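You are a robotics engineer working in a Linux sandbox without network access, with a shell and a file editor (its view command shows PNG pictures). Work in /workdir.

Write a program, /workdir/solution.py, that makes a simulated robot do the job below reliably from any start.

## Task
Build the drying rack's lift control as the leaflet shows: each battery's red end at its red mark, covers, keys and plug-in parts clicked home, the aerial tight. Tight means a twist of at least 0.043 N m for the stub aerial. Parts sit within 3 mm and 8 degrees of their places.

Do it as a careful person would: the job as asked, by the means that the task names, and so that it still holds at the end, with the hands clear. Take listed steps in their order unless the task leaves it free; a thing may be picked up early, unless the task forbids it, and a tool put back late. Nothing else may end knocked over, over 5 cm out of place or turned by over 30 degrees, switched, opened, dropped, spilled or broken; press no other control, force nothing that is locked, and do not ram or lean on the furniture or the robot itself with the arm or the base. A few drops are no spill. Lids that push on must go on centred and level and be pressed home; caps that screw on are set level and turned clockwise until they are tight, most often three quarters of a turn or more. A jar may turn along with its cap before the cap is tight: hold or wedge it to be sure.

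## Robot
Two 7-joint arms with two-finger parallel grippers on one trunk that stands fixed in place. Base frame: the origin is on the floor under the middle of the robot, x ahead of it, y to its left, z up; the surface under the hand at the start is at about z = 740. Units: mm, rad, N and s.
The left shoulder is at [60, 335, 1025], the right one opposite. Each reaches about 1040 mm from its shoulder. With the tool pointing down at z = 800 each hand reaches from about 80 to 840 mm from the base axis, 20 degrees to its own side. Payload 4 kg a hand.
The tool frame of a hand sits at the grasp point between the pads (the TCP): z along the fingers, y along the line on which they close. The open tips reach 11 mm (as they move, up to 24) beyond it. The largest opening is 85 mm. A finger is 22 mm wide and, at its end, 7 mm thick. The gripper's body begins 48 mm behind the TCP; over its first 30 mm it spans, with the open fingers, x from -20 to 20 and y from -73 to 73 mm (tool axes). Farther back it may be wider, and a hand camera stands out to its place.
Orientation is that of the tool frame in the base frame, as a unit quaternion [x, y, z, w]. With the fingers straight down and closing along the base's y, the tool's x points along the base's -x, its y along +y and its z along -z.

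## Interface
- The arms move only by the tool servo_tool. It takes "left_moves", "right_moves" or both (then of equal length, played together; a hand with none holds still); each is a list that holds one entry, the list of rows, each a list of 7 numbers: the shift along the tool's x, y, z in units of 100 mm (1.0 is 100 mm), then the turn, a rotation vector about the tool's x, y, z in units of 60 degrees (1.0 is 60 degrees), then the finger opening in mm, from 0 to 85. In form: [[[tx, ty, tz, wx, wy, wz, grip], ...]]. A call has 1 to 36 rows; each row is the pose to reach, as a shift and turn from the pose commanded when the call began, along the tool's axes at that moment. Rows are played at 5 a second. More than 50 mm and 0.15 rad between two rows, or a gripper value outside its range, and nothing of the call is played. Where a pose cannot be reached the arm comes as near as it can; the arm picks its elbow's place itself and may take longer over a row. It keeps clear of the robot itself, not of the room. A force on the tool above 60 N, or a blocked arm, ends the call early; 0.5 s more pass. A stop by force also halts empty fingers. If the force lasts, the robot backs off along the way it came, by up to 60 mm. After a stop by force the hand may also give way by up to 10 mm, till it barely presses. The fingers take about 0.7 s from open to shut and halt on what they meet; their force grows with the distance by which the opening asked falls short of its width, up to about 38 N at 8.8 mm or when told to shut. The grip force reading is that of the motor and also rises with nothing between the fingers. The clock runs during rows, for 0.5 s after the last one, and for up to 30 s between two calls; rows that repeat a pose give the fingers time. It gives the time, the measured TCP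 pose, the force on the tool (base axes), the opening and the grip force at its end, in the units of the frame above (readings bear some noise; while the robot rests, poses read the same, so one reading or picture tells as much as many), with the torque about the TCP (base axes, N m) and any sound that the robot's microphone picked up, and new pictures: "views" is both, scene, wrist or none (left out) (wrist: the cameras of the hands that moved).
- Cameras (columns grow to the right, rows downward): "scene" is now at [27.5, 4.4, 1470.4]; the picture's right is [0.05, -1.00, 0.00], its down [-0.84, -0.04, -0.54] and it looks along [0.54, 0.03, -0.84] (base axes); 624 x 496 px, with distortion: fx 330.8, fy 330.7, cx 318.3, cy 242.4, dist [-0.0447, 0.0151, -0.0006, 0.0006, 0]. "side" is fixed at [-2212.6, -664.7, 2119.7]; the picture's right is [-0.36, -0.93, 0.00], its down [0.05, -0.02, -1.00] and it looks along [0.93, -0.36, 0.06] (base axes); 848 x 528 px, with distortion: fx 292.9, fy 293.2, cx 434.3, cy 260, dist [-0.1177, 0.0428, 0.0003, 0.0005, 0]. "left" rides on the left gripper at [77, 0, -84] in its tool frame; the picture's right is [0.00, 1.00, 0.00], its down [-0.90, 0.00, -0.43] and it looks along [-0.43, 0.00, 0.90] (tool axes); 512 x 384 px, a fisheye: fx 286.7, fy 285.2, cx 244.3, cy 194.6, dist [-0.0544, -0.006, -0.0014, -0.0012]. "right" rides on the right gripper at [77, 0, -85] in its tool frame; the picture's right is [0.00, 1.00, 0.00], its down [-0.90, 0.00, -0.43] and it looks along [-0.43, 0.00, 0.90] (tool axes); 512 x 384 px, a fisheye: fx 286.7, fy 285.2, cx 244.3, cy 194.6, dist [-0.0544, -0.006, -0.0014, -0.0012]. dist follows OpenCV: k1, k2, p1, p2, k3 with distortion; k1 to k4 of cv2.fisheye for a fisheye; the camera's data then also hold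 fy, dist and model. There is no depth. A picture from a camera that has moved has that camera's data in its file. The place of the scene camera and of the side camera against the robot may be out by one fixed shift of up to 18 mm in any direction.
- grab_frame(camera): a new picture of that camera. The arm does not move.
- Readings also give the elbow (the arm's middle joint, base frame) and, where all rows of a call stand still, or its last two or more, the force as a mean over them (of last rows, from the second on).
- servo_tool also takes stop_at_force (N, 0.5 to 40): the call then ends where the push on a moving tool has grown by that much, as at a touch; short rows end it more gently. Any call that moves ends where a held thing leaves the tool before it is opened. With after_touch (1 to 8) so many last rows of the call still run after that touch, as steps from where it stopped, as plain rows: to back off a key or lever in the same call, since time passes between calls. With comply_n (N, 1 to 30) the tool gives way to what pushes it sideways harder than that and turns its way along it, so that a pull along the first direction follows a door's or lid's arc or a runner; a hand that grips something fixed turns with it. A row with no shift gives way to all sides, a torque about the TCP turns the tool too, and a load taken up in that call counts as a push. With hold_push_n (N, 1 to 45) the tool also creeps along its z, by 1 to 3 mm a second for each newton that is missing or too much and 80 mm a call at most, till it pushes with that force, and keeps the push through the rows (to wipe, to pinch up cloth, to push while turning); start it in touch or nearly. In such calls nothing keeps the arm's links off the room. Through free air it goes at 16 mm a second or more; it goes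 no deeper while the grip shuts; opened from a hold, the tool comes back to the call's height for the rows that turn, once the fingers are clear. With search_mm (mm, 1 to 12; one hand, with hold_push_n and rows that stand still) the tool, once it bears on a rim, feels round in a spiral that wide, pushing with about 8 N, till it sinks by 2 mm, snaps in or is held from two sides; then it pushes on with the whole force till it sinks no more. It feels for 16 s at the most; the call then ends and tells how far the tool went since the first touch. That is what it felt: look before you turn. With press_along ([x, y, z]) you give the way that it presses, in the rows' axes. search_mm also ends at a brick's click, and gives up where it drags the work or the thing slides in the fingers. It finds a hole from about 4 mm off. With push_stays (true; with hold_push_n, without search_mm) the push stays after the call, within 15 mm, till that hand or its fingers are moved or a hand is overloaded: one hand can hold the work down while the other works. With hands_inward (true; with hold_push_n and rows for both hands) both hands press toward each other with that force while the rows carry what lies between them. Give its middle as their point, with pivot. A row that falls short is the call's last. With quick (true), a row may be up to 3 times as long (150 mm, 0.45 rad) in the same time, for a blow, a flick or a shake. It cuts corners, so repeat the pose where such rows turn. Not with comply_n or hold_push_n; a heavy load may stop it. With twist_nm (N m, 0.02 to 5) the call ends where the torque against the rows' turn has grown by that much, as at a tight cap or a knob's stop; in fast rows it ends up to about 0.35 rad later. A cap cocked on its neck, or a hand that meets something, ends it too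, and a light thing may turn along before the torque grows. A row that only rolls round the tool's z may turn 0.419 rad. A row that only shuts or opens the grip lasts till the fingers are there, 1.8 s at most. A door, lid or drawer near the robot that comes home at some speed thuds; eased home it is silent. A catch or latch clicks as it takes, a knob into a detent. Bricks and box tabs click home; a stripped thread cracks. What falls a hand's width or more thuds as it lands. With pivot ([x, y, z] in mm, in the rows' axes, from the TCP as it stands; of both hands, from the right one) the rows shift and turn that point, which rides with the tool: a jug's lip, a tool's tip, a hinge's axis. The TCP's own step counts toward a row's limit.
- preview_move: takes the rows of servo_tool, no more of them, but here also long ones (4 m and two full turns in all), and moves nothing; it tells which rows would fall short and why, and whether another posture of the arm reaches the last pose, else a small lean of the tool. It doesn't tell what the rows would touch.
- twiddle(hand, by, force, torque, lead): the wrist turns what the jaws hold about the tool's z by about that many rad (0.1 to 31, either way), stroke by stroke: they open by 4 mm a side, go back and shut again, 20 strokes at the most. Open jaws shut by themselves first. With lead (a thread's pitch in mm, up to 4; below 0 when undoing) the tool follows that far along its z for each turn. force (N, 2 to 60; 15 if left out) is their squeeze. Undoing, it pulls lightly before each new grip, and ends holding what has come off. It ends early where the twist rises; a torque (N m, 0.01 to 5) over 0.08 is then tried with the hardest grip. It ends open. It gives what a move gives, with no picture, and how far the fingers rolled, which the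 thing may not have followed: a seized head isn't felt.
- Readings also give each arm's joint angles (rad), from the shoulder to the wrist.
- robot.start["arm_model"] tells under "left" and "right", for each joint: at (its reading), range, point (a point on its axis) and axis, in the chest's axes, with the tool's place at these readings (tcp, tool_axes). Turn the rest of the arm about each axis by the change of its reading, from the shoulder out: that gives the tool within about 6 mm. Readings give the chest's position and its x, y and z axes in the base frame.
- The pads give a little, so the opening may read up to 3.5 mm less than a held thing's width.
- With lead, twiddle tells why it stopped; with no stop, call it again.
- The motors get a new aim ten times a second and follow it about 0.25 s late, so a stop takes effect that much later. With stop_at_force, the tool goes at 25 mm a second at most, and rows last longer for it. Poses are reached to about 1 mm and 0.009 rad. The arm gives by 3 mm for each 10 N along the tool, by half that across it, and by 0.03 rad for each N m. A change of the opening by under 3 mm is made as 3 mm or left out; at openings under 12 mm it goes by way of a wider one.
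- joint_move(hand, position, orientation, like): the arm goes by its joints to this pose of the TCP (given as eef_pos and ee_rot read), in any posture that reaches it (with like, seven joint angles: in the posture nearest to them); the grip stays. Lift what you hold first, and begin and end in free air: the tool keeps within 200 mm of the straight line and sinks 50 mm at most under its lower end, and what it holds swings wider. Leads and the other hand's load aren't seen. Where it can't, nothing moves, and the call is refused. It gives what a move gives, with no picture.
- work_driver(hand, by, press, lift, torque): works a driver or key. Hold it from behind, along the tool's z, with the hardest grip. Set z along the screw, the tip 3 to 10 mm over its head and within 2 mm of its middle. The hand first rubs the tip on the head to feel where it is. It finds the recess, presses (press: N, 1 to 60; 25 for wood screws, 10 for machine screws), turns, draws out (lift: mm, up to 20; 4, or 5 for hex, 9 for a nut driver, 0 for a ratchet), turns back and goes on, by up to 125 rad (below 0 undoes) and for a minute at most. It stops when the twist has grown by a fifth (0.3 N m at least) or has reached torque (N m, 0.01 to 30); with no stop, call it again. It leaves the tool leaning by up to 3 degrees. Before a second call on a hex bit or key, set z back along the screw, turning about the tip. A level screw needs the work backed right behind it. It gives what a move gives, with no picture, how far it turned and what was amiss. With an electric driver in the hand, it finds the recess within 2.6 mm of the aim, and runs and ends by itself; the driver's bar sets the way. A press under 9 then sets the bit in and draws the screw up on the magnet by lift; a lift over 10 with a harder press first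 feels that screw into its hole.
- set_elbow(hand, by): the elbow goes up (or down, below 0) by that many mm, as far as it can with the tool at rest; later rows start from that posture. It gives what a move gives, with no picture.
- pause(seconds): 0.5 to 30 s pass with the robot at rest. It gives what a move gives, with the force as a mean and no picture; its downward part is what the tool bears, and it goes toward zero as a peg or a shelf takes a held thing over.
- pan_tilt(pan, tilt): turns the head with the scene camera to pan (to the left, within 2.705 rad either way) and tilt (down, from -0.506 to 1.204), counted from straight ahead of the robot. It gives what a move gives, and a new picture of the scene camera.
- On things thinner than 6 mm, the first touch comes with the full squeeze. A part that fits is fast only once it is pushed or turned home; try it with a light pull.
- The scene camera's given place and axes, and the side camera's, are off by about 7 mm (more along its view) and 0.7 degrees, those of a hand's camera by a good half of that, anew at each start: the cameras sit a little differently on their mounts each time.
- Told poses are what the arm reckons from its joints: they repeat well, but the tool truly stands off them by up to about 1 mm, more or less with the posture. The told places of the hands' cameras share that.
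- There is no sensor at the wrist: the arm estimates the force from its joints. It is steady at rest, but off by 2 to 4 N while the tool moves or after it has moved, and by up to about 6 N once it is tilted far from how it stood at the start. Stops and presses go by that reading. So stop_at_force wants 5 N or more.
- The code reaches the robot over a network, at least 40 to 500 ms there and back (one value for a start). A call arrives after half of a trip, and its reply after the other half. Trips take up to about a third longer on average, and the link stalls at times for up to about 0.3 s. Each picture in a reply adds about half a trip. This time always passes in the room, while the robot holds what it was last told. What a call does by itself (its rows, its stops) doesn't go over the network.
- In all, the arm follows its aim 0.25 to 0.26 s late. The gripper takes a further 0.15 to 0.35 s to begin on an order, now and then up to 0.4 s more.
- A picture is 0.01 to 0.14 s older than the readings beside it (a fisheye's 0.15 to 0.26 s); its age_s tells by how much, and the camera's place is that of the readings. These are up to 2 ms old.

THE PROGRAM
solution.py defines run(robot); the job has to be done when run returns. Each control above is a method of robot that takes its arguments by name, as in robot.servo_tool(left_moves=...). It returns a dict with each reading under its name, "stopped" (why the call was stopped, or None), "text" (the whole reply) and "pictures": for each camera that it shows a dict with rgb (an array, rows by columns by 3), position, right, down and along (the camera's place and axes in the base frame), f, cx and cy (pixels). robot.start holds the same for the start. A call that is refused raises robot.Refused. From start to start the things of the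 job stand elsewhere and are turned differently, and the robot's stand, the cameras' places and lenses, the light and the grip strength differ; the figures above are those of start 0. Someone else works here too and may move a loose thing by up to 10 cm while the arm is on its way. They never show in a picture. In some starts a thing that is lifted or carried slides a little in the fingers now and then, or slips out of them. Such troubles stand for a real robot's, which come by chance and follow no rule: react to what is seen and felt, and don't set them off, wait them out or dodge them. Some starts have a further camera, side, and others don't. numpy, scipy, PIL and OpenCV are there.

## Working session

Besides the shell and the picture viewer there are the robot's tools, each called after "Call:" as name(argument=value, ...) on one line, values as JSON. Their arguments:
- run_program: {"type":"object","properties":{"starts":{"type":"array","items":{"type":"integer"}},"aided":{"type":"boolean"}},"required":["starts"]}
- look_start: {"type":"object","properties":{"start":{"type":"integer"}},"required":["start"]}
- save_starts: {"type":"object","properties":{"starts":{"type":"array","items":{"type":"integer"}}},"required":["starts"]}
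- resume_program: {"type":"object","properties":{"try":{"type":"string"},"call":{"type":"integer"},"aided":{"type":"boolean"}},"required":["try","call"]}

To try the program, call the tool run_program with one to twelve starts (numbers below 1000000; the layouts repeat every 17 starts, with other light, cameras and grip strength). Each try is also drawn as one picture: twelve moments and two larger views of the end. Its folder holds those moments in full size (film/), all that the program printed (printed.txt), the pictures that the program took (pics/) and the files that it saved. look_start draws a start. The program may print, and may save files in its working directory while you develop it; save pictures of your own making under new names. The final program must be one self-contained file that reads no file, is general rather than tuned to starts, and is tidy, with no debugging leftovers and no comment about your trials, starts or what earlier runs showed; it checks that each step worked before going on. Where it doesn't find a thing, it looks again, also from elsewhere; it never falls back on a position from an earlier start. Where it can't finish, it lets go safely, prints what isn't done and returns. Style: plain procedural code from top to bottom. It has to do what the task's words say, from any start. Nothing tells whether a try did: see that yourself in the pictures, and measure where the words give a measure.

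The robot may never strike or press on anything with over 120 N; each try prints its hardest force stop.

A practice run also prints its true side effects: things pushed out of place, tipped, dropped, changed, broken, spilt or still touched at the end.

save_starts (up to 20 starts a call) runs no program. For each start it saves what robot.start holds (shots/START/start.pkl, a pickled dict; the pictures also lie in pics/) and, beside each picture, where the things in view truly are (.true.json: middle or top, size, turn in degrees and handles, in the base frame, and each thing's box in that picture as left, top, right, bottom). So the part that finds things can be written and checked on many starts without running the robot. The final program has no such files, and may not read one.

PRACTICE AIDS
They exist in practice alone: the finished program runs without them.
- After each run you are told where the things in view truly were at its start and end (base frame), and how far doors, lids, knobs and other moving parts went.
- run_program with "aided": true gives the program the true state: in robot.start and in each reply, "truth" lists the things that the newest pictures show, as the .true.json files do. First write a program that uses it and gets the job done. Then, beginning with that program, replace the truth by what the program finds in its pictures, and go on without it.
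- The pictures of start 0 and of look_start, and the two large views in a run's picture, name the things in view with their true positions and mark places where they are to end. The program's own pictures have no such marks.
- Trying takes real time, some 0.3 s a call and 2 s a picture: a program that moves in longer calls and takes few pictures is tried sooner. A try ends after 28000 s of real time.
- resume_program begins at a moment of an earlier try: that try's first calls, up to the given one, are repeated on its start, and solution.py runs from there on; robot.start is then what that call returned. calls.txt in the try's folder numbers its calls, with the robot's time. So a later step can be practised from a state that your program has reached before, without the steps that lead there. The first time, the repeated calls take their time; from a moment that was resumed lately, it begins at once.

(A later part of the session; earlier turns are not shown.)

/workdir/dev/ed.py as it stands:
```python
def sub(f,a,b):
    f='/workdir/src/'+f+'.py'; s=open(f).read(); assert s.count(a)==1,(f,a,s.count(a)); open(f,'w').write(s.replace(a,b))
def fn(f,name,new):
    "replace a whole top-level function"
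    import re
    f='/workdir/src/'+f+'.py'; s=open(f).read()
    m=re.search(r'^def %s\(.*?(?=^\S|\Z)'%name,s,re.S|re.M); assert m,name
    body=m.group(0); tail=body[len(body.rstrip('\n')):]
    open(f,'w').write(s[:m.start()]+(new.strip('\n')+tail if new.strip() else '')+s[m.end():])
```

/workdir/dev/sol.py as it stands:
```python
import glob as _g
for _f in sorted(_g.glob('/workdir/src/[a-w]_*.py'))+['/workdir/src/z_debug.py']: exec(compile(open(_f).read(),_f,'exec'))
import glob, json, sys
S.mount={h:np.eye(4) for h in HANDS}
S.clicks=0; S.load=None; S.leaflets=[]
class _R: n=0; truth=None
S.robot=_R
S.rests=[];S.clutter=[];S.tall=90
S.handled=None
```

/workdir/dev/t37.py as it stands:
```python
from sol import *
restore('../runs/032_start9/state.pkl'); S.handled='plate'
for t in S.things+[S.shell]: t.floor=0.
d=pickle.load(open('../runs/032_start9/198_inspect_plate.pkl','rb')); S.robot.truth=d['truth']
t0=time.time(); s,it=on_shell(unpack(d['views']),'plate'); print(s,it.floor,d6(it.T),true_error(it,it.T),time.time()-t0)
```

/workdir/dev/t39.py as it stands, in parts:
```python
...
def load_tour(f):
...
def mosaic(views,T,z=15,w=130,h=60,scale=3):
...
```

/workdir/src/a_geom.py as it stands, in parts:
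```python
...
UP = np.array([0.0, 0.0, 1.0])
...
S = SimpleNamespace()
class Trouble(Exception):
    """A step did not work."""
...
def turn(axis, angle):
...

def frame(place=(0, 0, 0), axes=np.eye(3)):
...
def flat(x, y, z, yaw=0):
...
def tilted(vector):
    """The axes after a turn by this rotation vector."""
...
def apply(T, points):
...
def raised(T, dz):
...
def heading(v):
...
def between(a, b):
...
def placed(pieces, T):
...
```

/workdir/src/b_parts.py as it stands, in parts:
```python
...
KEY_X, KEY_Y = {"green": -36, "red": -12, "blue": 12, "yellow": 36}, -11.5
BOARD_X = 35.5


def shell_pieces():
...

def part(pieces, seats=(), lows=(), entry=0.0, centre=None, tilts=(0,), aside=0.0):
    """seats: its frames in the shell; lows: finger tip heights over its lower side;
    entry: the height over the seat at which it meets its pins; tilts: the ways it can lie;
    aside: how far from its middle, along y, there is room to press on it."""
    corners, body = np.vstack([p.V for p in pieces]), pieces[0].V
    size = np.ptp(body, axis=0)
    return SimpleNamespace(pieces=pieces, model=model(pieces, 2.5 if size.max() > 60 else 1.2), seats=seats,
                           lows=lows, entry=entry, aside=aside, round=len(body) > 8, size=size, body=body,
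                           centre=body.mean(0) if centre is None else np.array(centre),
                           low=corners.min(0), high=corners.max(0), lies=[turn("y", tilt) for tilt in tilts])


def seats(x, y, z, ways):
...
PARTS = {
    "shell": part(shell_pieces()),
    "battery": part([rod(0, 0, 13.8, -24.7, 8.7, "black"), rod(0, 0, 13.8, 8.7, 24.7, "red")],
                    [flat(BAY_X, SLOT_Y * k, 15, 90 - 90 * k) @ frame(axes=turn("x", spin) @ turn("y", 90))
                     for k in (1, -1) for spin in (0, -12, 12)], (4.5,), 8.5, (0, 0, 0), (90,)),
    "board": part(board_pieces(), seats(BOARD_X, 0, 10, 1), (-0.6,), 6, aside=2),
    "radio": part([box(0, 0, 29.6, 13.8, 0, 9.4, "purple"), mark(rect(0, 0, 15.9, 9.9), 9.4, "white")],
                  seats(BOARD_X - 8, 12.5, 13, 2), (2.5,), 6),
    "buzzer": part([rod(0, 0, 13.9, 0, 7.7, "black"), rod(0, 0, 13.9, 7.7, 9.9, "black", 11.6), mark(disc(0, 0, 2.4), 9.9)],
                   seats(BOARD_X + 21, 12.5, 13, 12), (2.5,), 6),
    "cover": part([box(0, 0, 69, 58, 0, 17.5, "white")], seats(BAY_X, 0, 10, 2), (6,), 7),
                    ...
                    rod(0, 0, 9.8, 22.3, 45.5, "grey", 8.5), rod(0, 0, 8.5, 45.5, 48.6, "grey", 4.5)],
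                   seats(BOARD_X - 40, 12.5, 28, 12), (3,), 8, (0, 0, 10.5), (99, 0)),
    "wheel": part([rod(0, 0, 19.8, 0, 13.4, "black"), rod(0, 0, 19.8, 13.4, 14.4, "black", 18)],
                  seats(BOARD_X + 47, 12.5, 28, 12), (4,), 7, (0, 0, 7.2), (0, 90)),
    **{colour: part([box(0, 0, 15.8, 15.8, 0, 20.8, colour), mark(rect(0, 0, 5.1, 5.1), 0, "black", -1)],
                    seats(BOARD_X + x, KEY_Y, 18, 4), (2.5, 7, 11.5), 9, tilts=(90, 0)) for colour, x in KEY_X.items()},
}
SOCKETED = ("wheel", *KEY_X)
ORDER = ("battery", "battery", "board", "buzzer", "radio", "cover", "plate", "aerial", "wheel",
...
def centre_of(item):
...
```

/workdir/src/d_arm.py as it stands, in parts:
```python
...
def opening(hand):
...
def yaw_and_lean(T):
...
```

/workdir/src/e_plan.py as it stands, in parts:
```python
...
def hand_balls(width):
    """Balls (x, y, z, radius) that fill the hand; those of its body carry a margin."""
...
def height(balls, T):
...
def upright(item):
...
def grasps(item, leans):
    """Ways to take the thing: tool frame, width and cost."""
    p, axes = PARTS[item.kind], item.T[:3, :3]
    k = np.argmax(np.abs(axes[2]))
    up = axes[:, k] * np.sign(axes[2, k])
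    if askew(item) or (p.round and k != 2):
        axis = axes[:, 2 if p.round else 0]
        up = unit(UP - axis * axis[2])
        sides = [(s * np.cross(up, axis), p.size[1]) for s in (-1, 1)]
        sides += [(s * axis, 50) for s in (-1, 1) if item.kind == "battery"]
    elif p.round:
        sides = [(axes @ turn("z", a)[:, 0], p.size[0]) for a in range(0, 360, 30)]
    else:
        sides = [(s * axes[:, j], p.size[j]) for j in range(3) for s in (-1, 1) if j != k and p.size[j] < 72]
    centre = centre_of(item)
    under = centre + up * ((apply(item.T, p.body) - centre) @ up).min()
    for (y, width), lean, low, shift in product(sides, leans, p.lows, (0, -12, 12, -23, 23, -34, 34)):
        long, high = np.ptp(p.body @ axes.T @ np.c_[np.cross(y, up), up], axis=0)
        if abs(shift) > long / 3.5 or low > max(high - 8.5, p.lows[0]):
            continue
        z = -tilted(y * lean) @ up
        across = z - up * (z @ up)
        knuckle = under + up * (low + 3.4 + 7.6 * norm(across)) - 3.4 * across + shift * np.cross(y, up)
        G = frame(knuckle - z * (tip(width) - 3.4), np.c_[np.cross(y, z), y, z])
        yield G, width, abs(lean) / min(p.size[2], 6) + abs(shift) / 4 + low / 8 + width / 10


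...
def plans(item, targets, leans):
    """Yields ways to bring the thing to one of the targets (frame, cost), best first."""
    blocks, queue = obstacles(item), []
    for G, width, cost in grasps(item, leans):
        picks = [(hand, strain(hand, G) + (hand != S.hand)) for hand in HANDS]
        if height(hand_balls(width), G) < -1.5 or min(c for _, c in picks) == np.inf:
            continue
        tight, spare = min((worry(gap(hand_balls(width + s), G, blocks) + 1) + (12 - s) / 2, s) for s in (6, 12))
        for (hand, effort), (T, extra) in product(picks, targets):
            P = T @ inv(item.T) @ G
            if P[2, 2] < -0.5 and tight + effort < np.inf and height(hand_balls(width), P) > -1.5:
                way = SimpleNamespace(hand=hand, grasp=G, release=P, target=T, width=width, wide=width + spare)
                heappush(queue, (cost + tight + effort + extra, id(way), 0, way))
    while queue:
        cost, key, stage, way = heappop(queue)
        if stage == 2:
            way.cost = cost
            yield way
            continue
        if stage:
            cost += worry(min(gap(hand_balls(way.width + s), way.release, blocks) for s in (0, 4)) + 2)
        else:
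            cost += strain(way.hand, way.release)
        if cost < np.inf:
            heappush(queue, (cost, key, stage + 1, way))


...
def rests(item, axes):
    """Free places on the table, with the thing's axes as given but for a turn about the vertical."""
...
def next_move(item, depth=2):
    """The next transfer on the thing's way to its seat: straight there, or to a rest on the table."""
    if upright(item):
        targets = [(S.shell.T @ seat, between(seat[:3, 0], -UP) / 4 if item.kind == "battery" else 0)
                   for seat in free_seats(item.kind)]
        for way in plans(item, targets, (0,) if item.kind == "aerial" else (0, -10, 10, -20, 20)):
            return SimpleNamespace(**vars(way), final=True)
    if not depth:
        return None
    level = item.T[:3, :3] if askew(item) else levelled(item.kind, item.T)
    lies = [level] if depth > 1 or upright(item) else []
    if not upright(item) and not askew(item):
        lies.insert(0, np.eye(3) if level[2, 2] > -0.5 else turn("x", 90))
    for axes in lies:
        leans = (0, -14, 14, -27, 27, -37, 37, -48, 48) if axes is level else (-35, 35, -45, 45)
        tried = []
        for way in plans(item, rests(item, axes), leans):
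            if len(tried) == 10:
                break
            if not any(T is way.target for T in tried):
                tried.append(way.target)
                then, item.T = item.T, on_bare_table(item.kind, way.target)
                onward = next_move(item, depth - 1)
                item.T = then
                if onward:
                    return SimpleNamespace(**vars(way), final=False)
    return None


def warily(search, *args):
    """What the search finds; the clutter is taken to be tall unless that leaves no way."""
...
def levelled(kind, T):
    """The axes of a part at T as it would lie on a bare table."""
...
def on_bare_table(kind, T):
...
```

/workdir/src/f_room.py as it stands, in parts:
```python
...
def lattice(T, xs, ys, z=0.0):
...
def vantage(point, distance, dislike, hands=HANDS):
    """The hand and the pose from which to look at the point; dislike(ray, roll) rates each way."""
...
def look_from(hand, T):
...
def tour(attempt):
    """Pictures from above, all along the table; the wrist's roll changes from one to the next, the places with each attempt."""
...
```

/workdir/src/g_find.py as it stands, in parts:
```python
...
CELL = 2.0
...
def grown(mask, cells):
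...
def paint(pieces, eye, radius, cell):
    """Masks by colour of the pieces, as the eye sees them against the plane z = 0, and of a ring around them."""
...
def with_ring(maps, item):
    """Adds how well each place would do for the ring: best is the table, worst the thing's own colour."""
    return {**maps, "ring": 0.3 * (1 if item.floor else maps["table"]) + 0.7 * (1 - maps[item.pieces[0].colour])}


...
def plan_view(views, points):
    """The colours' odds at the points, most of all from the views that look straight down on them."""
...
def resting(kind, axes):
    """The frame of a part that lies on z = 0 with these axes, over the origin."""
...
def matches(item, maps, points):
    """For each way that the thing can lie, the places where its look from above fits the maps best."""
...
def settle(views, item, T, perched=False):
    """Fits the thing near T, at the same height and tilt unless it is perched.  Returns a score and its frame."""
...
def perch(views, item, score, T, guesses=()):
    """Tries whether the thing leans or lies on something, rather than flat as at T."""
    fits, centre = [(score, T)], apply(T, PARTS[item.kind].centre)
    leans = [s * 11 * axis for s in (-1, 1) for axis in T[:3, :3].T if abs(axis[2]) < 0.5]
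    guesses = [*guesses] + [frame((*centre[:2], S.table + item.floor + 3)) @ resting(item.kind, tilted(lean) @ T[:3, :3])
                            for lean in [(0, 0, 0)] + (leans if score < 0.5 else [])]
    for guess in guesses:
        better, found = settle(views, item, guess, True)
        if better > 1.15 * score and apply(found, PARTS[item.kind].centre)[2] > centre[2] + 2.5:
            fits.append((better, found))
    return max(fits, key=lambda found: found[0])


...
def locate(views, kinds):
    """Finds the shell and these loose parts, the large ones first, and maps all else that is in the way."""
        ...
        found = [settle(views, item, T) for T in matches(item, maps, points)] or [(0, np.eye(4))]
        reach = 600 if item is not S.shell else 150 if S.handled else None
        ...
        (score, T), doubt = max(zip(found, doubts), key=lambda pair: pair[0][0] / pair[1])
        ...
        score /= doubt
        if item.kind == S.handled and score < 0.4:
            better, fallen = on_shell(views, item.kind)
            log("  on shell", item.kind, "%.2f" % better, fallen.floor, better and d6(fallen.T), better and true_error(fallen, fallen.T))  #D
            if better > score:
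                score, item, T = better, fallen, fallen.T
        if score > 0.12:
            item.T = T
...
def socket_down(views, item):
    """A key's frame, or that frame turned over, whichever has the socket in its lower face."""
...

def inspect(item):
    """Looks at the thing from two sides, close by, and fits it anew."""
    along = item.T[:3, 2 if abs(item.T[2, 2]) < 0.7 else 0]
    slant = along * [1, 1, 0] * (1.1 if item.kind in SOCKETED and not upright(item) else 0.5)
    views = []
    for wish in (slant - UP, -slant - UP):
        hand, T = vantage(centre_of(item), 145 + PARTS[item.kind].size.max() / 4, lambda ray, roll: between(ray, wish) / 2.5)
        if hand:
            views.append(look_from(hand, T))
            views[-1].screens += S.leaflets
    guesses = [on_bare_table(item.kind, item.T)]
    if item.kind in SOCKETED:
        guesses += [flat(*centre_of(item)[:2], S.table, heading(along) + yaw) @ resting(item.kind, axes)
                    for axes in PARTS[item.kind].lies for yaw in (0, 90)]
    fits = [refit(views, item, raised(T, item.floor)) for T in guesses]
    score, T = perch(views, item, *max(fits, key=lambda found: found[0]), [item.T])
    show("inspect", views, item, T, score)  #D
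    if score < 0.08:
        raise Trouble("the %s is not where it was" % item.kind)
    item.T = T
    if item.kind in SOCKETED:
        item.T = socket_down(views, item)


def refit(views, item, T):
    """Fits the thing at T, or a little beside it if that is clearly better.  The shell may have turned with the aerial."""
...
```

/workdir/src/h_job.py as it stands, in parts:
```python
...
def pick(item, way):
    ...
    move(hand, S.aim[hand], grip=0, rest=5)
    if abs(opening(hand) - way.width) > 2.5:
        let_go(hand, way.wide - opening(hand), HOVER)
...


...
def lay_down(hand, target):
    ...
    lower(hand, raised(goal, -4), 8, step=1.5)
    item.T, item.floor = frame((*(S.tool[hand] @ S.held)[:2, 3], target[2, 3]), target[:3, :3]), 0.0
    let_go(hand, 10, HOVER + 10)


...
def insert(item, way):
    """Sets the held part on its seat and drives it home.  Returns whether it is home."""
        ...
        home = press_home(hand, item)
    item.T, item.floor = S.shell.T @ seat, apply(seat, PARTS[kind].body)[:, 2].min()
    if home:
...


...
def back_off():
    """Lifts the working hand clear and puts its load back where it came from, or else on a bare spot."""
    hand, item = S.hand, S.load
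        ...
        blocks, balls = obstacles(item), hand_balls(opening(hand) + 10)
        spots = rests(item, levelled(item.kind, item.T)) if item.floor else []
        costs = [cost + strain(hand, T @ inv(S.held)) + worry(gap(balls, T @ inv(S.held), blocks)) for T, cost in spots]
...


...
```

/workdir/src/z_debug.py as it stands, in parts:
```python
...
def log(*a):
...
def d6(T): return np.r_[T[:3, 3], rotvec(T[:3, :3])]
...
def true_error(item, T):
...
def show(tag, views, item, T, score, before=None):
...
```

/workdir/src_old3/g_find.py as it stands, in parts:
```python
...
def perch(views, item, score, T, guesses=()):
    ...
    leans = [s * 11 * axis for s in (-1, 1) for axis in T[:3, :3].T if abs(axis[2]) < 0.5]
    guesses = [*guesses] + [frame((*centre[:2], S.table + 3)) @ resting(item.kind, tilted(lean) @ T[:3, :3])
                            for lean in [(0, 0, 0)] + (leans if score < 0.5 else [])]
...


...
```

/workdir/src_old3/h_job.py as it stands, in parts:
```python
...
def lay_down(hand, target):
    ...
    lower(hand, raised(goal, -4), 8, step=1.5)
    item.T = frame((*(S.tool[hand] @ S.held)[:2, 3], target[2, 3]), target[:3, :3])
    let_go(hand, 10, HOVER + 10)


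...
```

View /workdir/pics/v.jpg

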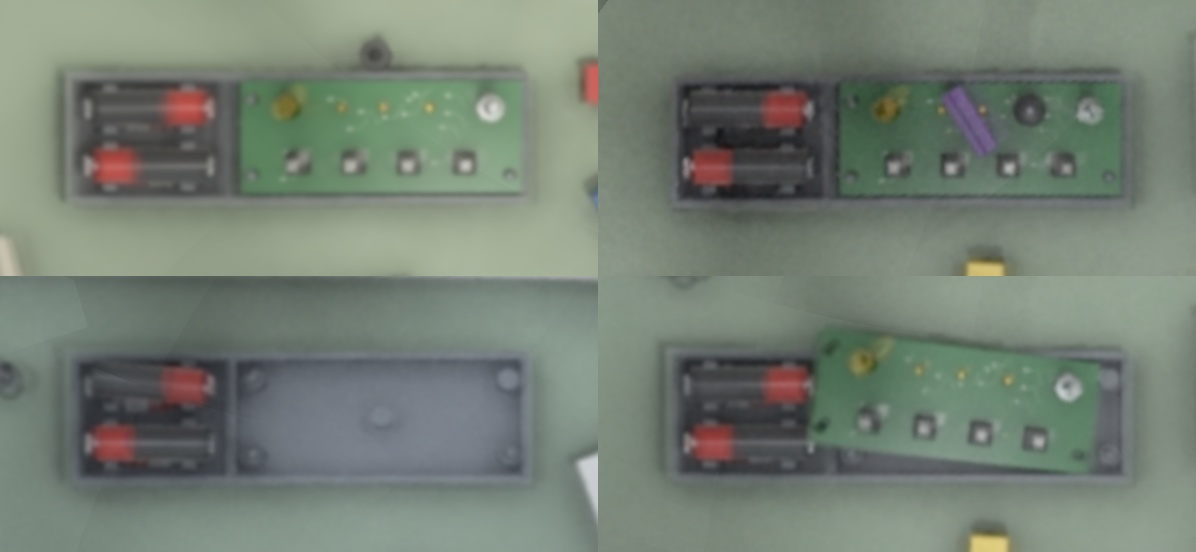

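```bash
cd /workdir/dev; export OMP_NUM_THREADS=1 OPENBLAS_NUM_THREADS=1; ls ../runs/035_start11/*tour.pkl | tail -3; python3 - <<'EOF'
from t39 import *
f=sorted(glob.glob('../runs/035_start11/*tour.pkl'))[-1]
views=load_tour(f)
cv2.imwrite('../pics/v.jpg',mosaic(views,S.shell.T@frame((60,10,0)),w=200,h=75,scale=2.6))
print(apply(inv(S.shell.T),np.array([707,-109,740.])),[ (t['centre'],t['tilt']) for t in S.robot.truth if t['name']=='buzzer'][-1:])
EOF
sed -n '/DROP buzzer/,$p' ../runs/035_start11/log.txt | grep "inspect\|^buzzer\|TROUBLE" | sed 's/  */ /g; s/turn \[[^]]*\]//' | cut -c1-100 | tail -9
```

```text
../runs/035_start11/698_tour.pkl
../runs/035_start11/768_tour.pkl
../runs/035_start11/822_tour.pkl
[154.2   82.11  -0.18] [([706.0, -110.0, 747.0], 87)]
buzzer left True 21.0 [601.3 -45.84 771.91] lean 10 call 702
TROUBLE the fingers missed the buzzer
 inspect buzzer 0.17 shift [-0.12 -0.51 0. ]  z 0.0 ERR [ 0.8 -0.5 -2. ] tilt 87
buzzer right True 3.1 [ 706.84 -109.46 766.92] lean 0 call 772
TROUBLE the fingers missed the buzzer
 inspect buzzer 0.20 shift [ 0.01 -0.63 0.01]  z 0.0 ERR [ 1.6 -0.8 -2. ] tilt 87
buzzer right True 3.1 [ 707.59 -110.82 766.92] lean 0 call 831
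 inspect buzzer 0.01 shift [ 1.87 2.39 -0.2 ]  z 13.0 ERR [-12.2 5.1 -0.1] tilt 0
TROUBLE the buzzer is not where it was
```

View /workdir/pics/v.jpg

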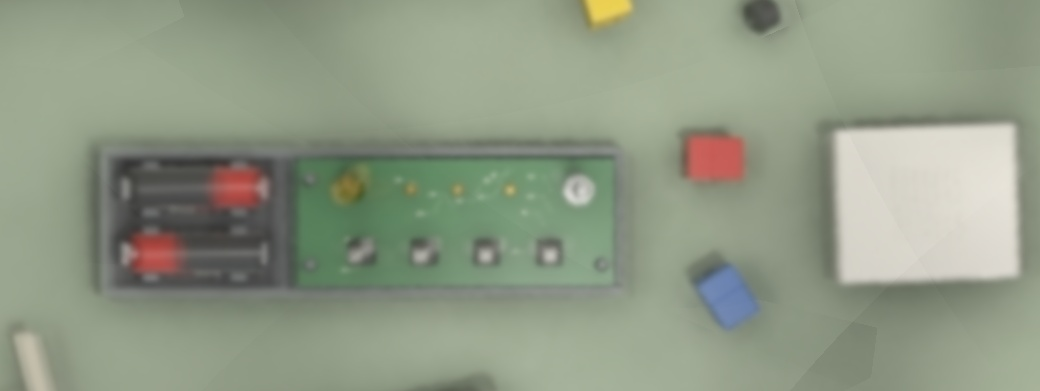

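```bash
cd /workdir/dev; export OMP_NUM_THREADS=1 OPENBLAS_NUM_THREADS=1; python3 - <<'EOF'
from ed import *
fn('b_parts','thing','''
def thing(kind, T=None, fallen=False):
    """A part in the room; a fallen one may lie any way round, on anything."""
    return SimpleNamespace(kind=kind, T=T, fallen=fallen, pieces=PARTS[kind].pieces, model=PARTS[kind].model)
''')
sub('b_parts','centre=None, tilts=(0,), aside=0.0','centre=None, lies=(FLAT,), aside=0.0')
sub('b_parts','tilts: the ways it can lie;','lies: the ways it can lie;')
sub('b_parts','lies=[turn("y", tilt) for tilt in tilts])','lies=lies)')
sub('b_parts','BOARD_X = 35.5\n','BOARD_X = 35.5\nFLAT, TOPPLED = np.eye(3), turn("y", 90)\n')
sub('b_parts','(0, 0, 0), (90,)),','(0, 0, 0), [TOPPLED]),')
sub('b_parts','seats(BOARD_X - 8, 12.5, 13, 2), (2.5,), 6),','seats(BOARD_X - 8, 12.5, 13, 2), (2.5, 0.5), 6, lies=[turn("x", a) for a in (0, 90, 180, 270)]),')
sub('b_parts','seats(BOARD_X + 21, 12.5, 13, 12), (2.5,), 6),','seats(BOARD_X + 21, 12.5, 13, 12), (2.5, 0.5), 6, (0, 0, 5), [FLAT, TOPPLED]),')
sub('b_parts','(0, 0, 10.5), (99, 0)),','(0, 0, 10.5), [turn("y", 99), FLAT]),')
sub('b_parts','(0, 0, 7.2), (0, 90)),','(0, 0, 7.2), [FLAT, TOPPLED]),')
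sub('b_parts','9, tilts=(90, 0))','9, lies=[TOPPLED, FLAT])')
sub('b_parts','SOCKETED = ("wheel", *KEY_X)','SOCKETED = ("buzzer", "wheel", *KEY_X)')
sub('g_find','(1 if item.floor else maps["table"])','(1 if item.fallen else maps["table"])')
sub('g_find','S.table + item.floor + 3','S.table + 3')
fn('g_find','on_shell','''
def tumble(views, item, T):
    """Fits a fallen thing near T, at whatever height and tilt matches best."""
    p, best = PARTS[item.kind], settle(views, item, T, True)
    angles = (-10, 10, -20, 20) if p.size.max() > 45 else (-30, 30, -60, 60, -90, 90, 180)
    for _ in range(3):
        score, T = best
        starts = [raised(T, dz) for dz in (-12, -6, 6)]
        starts += [T @ frame(p.centre, turn(axis, angle)) @ frame(-p.centre) for axis in "xyz"[:3 - p.round] for angle in angles]
        best = max([best] + [settle(views, item, start, True) for start in starts], key=lambda found: found[0])
        if best[0] < 1.05 * score:
            break
    return best


def on_shell(views, item):
    """Looks for a fallen part on the shell, among the colours that the shell doesn't have there."""
    own = paint(S.shell.pieces, UP * 1e5, 140, CELL)
    steps = CELL * (np.arange(len(own["ring"])) - len(own["ring"]) // 2)
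    points = lattice(S.shell.T, steps, steps, 20)
    near = np.abs(steps)[:, None] < 35 + PARTS[item.kind].size.max() / 2
    maps = {colour: np.float32(values * near * (1 - 0.8 * grown(own[colour], 1) if colour in own else 1))
            for colour, values in plan_view(views, points).items()}
    found = [settle(views, item, raised(T, dz), True) for T in matches(item, maps, points) for dz in (3, 11, 19, 27)]
    return tumble(views, item, max(found, key=lambda fitted: fitted[0])[1]) if found else (0, None)
''')
sub('g_find','''        if item.kind == S.handled and score < 0.4:
            better, fallen = on_shell(views, item.kind)
            log("  on shell", item.kind, "%.2f" % better, fallen.floor, better and d6(fallen.T), better and true_error(fallen, fallen.T))  #D
            if better > score:
                score, item, T = better, fallen, fallen.T
''','''        item.fallen = item.kind == S.handled
        if item.fallen and score < 0.4:
            score, T = max((score, T), on_shell(views, item), key=lambda found: found[0])
            log("  on shell", item.kind, "%.2f" % score, d6(T), true_error(item, T))  #D
''')
fn('g_find','inspect','''
def inspect(item):
    """Looks at the thing close by, from two sides or after a fall from four, and fits it anew."""
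    yaw = heading(item.T[:3, 2 if abs(item.T[2, 2]) < 0.7 else 0])
    slant = 0.8 if item.fallen else 1.1 if item.kind in SOCKETED and not upright(item) else 0.5
    views = []
    for side in range(0, 360, 90 if item.fallen else 180):
        wish = slant * turn("z", yaw + side)[:, 0] - UP
        hand, T = vantage(centre_of(item), 145 + PARTS[item.kind].size.max() / 4, lambda ray, roll: between(ray, wish) / 2.5)
        if hand:
            views.append(look_from(hand, T))
            views[-1].screens += S.leaflets + (placed(S.shell.pieces, S.shell.T) if item.fallen else [])
    loose = tumble(views, item, item.T)[1] if item.fallen else item.T
    guesses = [on_bare_table(item.kind, loose)]
    if item.kind in SOCKETED:
        guesses += [flat(*centre_of(item)[:2], S.table, yaw + side) @ resting(item.kind, axes)
                    for axes in PARTS[item.kind].lies for side in (0, 90)]
    score, T = perch(views, item, *max((refit(views, item, T) for T in guesses), key=lambda found: found[0]), [loose])
    show("inspect", views, item, T, score)  #D
    if score < 0.08:
        raise Trouble("the %s is not where it was" % item.kind)
    item.T = T
    if item.kind in SOCKETED:
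        item.T = socket_down(views, item)
''')
sub('g_find','''        if better > 1.15 * score and apply(found, PARTS[item.kind].centre)[2] > centre[2] + 2.5:''','''        if better > 1.15 * score and (apply(found, PARTS[item.kind].centre)[2] > centre[2] + 2.5 or item.fallen):''')
sub('h_job','''    item.T, item.floor = frame((*(S.tool[hand] @ S.held)[:2, 3], target[2, 3]), target[:3, :3]), 0.0
''','''    item.T = frame((*(S.tool[hand] @ S.held)[:2, 3], target[2, 3]), target[:3, :3])
''')
sub('h_job','item.T, item.floor = S.shell.T @ seat, apply(seat, PARTS[kind].body)[:, 2].min()','item.T, item.fallen = S.shell.T @ seat, True')
sub('h_job','''puts its load back where it came from, or else on a bare spot."""''','''lays its load on a bare spot."""''')
sub('h_job','''spots = rests(item, levelled(item.kind, item.T)) if item.floor else []''','''spots = rests(item, levelled(item.kind, item.T))''')
sub('h_job','''    if abs(opening(hand) - way.width) > 2.5:''','''    if abs(opening(hand) - way.width) > (5.5 if item.fallen and not way.final else 2.5):''')
sub('e_plan','p.lows, (0, -12, 12, -23, 23, -34, 34)):','p.lows, (0, -6, 6, -12, 12, -23, 23, -34, 34)):')
sub('e_plan','''        if abs(shift) > long / 3.5 or low > max(high - 8.5, p.lows[0]):
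            continue
        z = -tilted(y * lean) @ up
        across = z - up * (z @ up)
''','''        z = -tilted(y * lean) @ up
        across = z - up * (z @ up)
        if (abs(shift) > max(long / 3.5, 6 * (abs(lean) < 30)) or low > max(high - 8.5, p.lows[0])
                or (abs(lean) > 30 and low + 9 * norm(across) > high - 2.3)):
            continue
''')
sub('e_plan','abs(shift) / 4 + low / 8','abs(shift) * max(12 / long, 0.25) + low / 8')
sub('e_plan','''            if P[2, 2] < -0.5 and tight + effort < np.inf and height(hand_balls(width), P) > -1.5:
                way = SimpleNamespace(hand=hand, grasp=G, release=P, target=T, width=width, wide=width + spare)
                heappush(queue, (cost + tight + effort + extra, id(way), 0, way))
''','''            if P[2, 2] < -0.5 and tight + effort < np.inf and (drop := -height(hand_balls(width), P)) < 3.5:
                way = SimpleNamespace(hand=hand, grasp=G, release=P, target=T, width=width, wide=width + spare)
                heappush(queue, (cost + tight + effort + extra + 5 * max(drop - 1, 0), id(way), 0, way))
''')
sub('e_plan','''        lies.insert(0, np.eye(3) if level[2, 2] > -0.5 else turn("x", 90))''','''        lies.insert(0, FLAT if level[2, 2] > -0.5 else turn("x", 90))''')
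sub('e_plan','''                onward = next_move(item, depth - 1)
''','''                onward = level[2, 2] < -0.5 or next_move(item, depth - 1)
''')
EOF
sed -i 's/for t in S.things+\[S.shell\]: t.floor=0.//' t37.py; cat >> sol.py <<'EOF'
_restore=restore
def restore(f):
    _restore(f); S.handled=getattr(S,'handled',None)
    for t in S.things+[S.shell]: t.fallen=getattr(t,'fallen',False)
EOF
cat > t40.py <<'EOF'
from t39 import *
import sol
def tilt(T): return between(T[:3,2],UP)
for f,kind in (('11/448','buzzer'),('11/822','buzzer'),('13/441','radio'),('10/159','battery'),('13/276','board')):
    views=load_tour('../runs/035_start%s_tour.pkl'%f); t0=time.time()
    sol.log=lambda *a: print(*a) if a[1]==kind else None
    locate(views,S.todo); it=next((t for t in S.things if t.kind==kind),None)
    if it is None: continue
    t1=time.time()
    try:
        w=warily(next_move,it); print(f,'tilt %.0f'%tilt(it.T),'%.0fs'%(t1-t0),'->',w.hand,w.final,'cost %.1f'%w.cost,'lean %.0f'%norm(yaw_and_lean(w.grasp)[1]),'target tilt %.0f'%tilt(w.target),S.tall,'%.0fs'%(time.time()-t1))
    except Trouble as e: print(f,e,'%.0fs'%(time.time()-t1))
EOF
python3 t40.py 2>&1 | cut -c1-150
```

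```text
  locate buzzer 0.29 [595.64 -42.6  740.01  -0.    -0.   -44.33]
  on shell buzzer 0.52 [ 595.37  -43.1   750.04 -147.6    88.59    0.04] ERR [ -5.3  34.5 -46.9] tilt 2
11/448 tilt 172 13s -> left False cost 22.1 lean 8 target tilt 180 90 1s
  locate buzzer 0.39 [ 707.58 -110.19  740.      0.     -0.    -42.61]
  on shell buzzer 0.39 [ 707.58 -110.19  740.      0.     -0.    -42.61] ERR [ 1.6 -0.2 -2.1] tilt 87
11/822 tilt 0 14s -> right True cost 4.1 lean 0 target tilt 0 90 0s
  locate radio 0.05 [ 984.1  -368.57  740.      0.     -0.     44.57]
  on shell radio 0.58 [586.18  80.88 760.25 -62.98  78.67 -78.43] ERR [-0.2  0.8  0.2] tilt 90
13/441 tilt 90 10s -> left False cost 10.5 lean 0 target tilt 90 90 1s
  locate battery 0.12 [1029.38 -513.8   750.49   42.96  100.48  -33.84]
  on shell battery 0.18 [587.51 199.74 757.47  27.54  94.82 -43.92] ERR [-0.5  0.7  0.5] tilt 47
10/159 tilt 95 13s -> left True cost 21.8 lean 5 target tilt 90 90 0s
  locate board 0.00 [0. 0. 0. 0. 0. 0.]
  on shell board 0.53 [582.75  83.24 752.96   5.32   3.64 -51.77] ERR [-0.1  0.9 -0.8] tilt 6
13/276 tilt 6 15s -> left True cost 15.2 lean 6 target tilt 0 90 0s
```

```bash
cd /workdir; cat build.sh; wc -l src/*.py; ls dev | head -80; ls runs | tail -20
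```

```text
#!/bin/bash
# usage: build.sh file...   (concatenates src files into solution.py)
cd /workdir; cat $(for f in "$@"; do ls src/$f*.py; done) > solution.py; python3 -c "import ast;ast.parse(open('solution.py').read())"
  161 src/a_geom.py
   95 src/b_parts.py
  159 src/c_vision.py
  128 src/d_arm.py
  280 src/e_plan.py
   97 src/f_room.py
  350 src/g_find.py
  262 src/h_job.py
   95 src/x0_common.py
    8 src/x1_exp.py
   23 src/x2_exp.py
   13 src/x3_exp.py
    7 src/x4_exp.py
   23 src/x5_exp.py
   14 src/x6_exp.py
  110 src/z_debug.py
 1825 total
cal1.py
cal2.py
cal3.py
cal4.py
cal5.py
cal_all.pkl
cat.py
dbg.py
e1.py
e2.py
e3.py
e4.py
e5.py
e6.py
ed.py
fix0.pkl
fk.py
hues.pkl
lg.sh
lib0.py
m2.py
m3.py
m4.py
m_board.py
m_shell.py
m_small.py
meas.py
meas2.py
mont.py
show.py
sol.py
st0.pkl
st12.pkl
st18.pkl
st19.pkl
st21.pkl
st23.pkl
st24.pkl
st25.pkl
st26.pkl
st27.pkl
st28.pkl
st3.pkl
st30.pkl
st31.pkl
st32.pkl
st33.pkl
st5.pkl
sv.py
t1.py
t10.py
t11.py
t12.py
t13.py
t14.py
t15.py
t16.py
t17.py
t18.py
t19.py
t2.py
t20.py
t21.py
t22.py
t23.py
t24.py
t25.py
t26.py
t27.py
t28.py
t29.py
t3.py
t30.py
t31.py
t32.py
t33.py
t34.py
t35.py
t36.py
t37.py
029_start2
029_start3
030_start2
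030_start4
030_start5
030_start6
030_start7
031_start2
032_start4
032_start5
032_start6
032_start7
032_start8
032_start9
033_start0
034_start9
035_start10
035_start11
035_start13
035_start7
```

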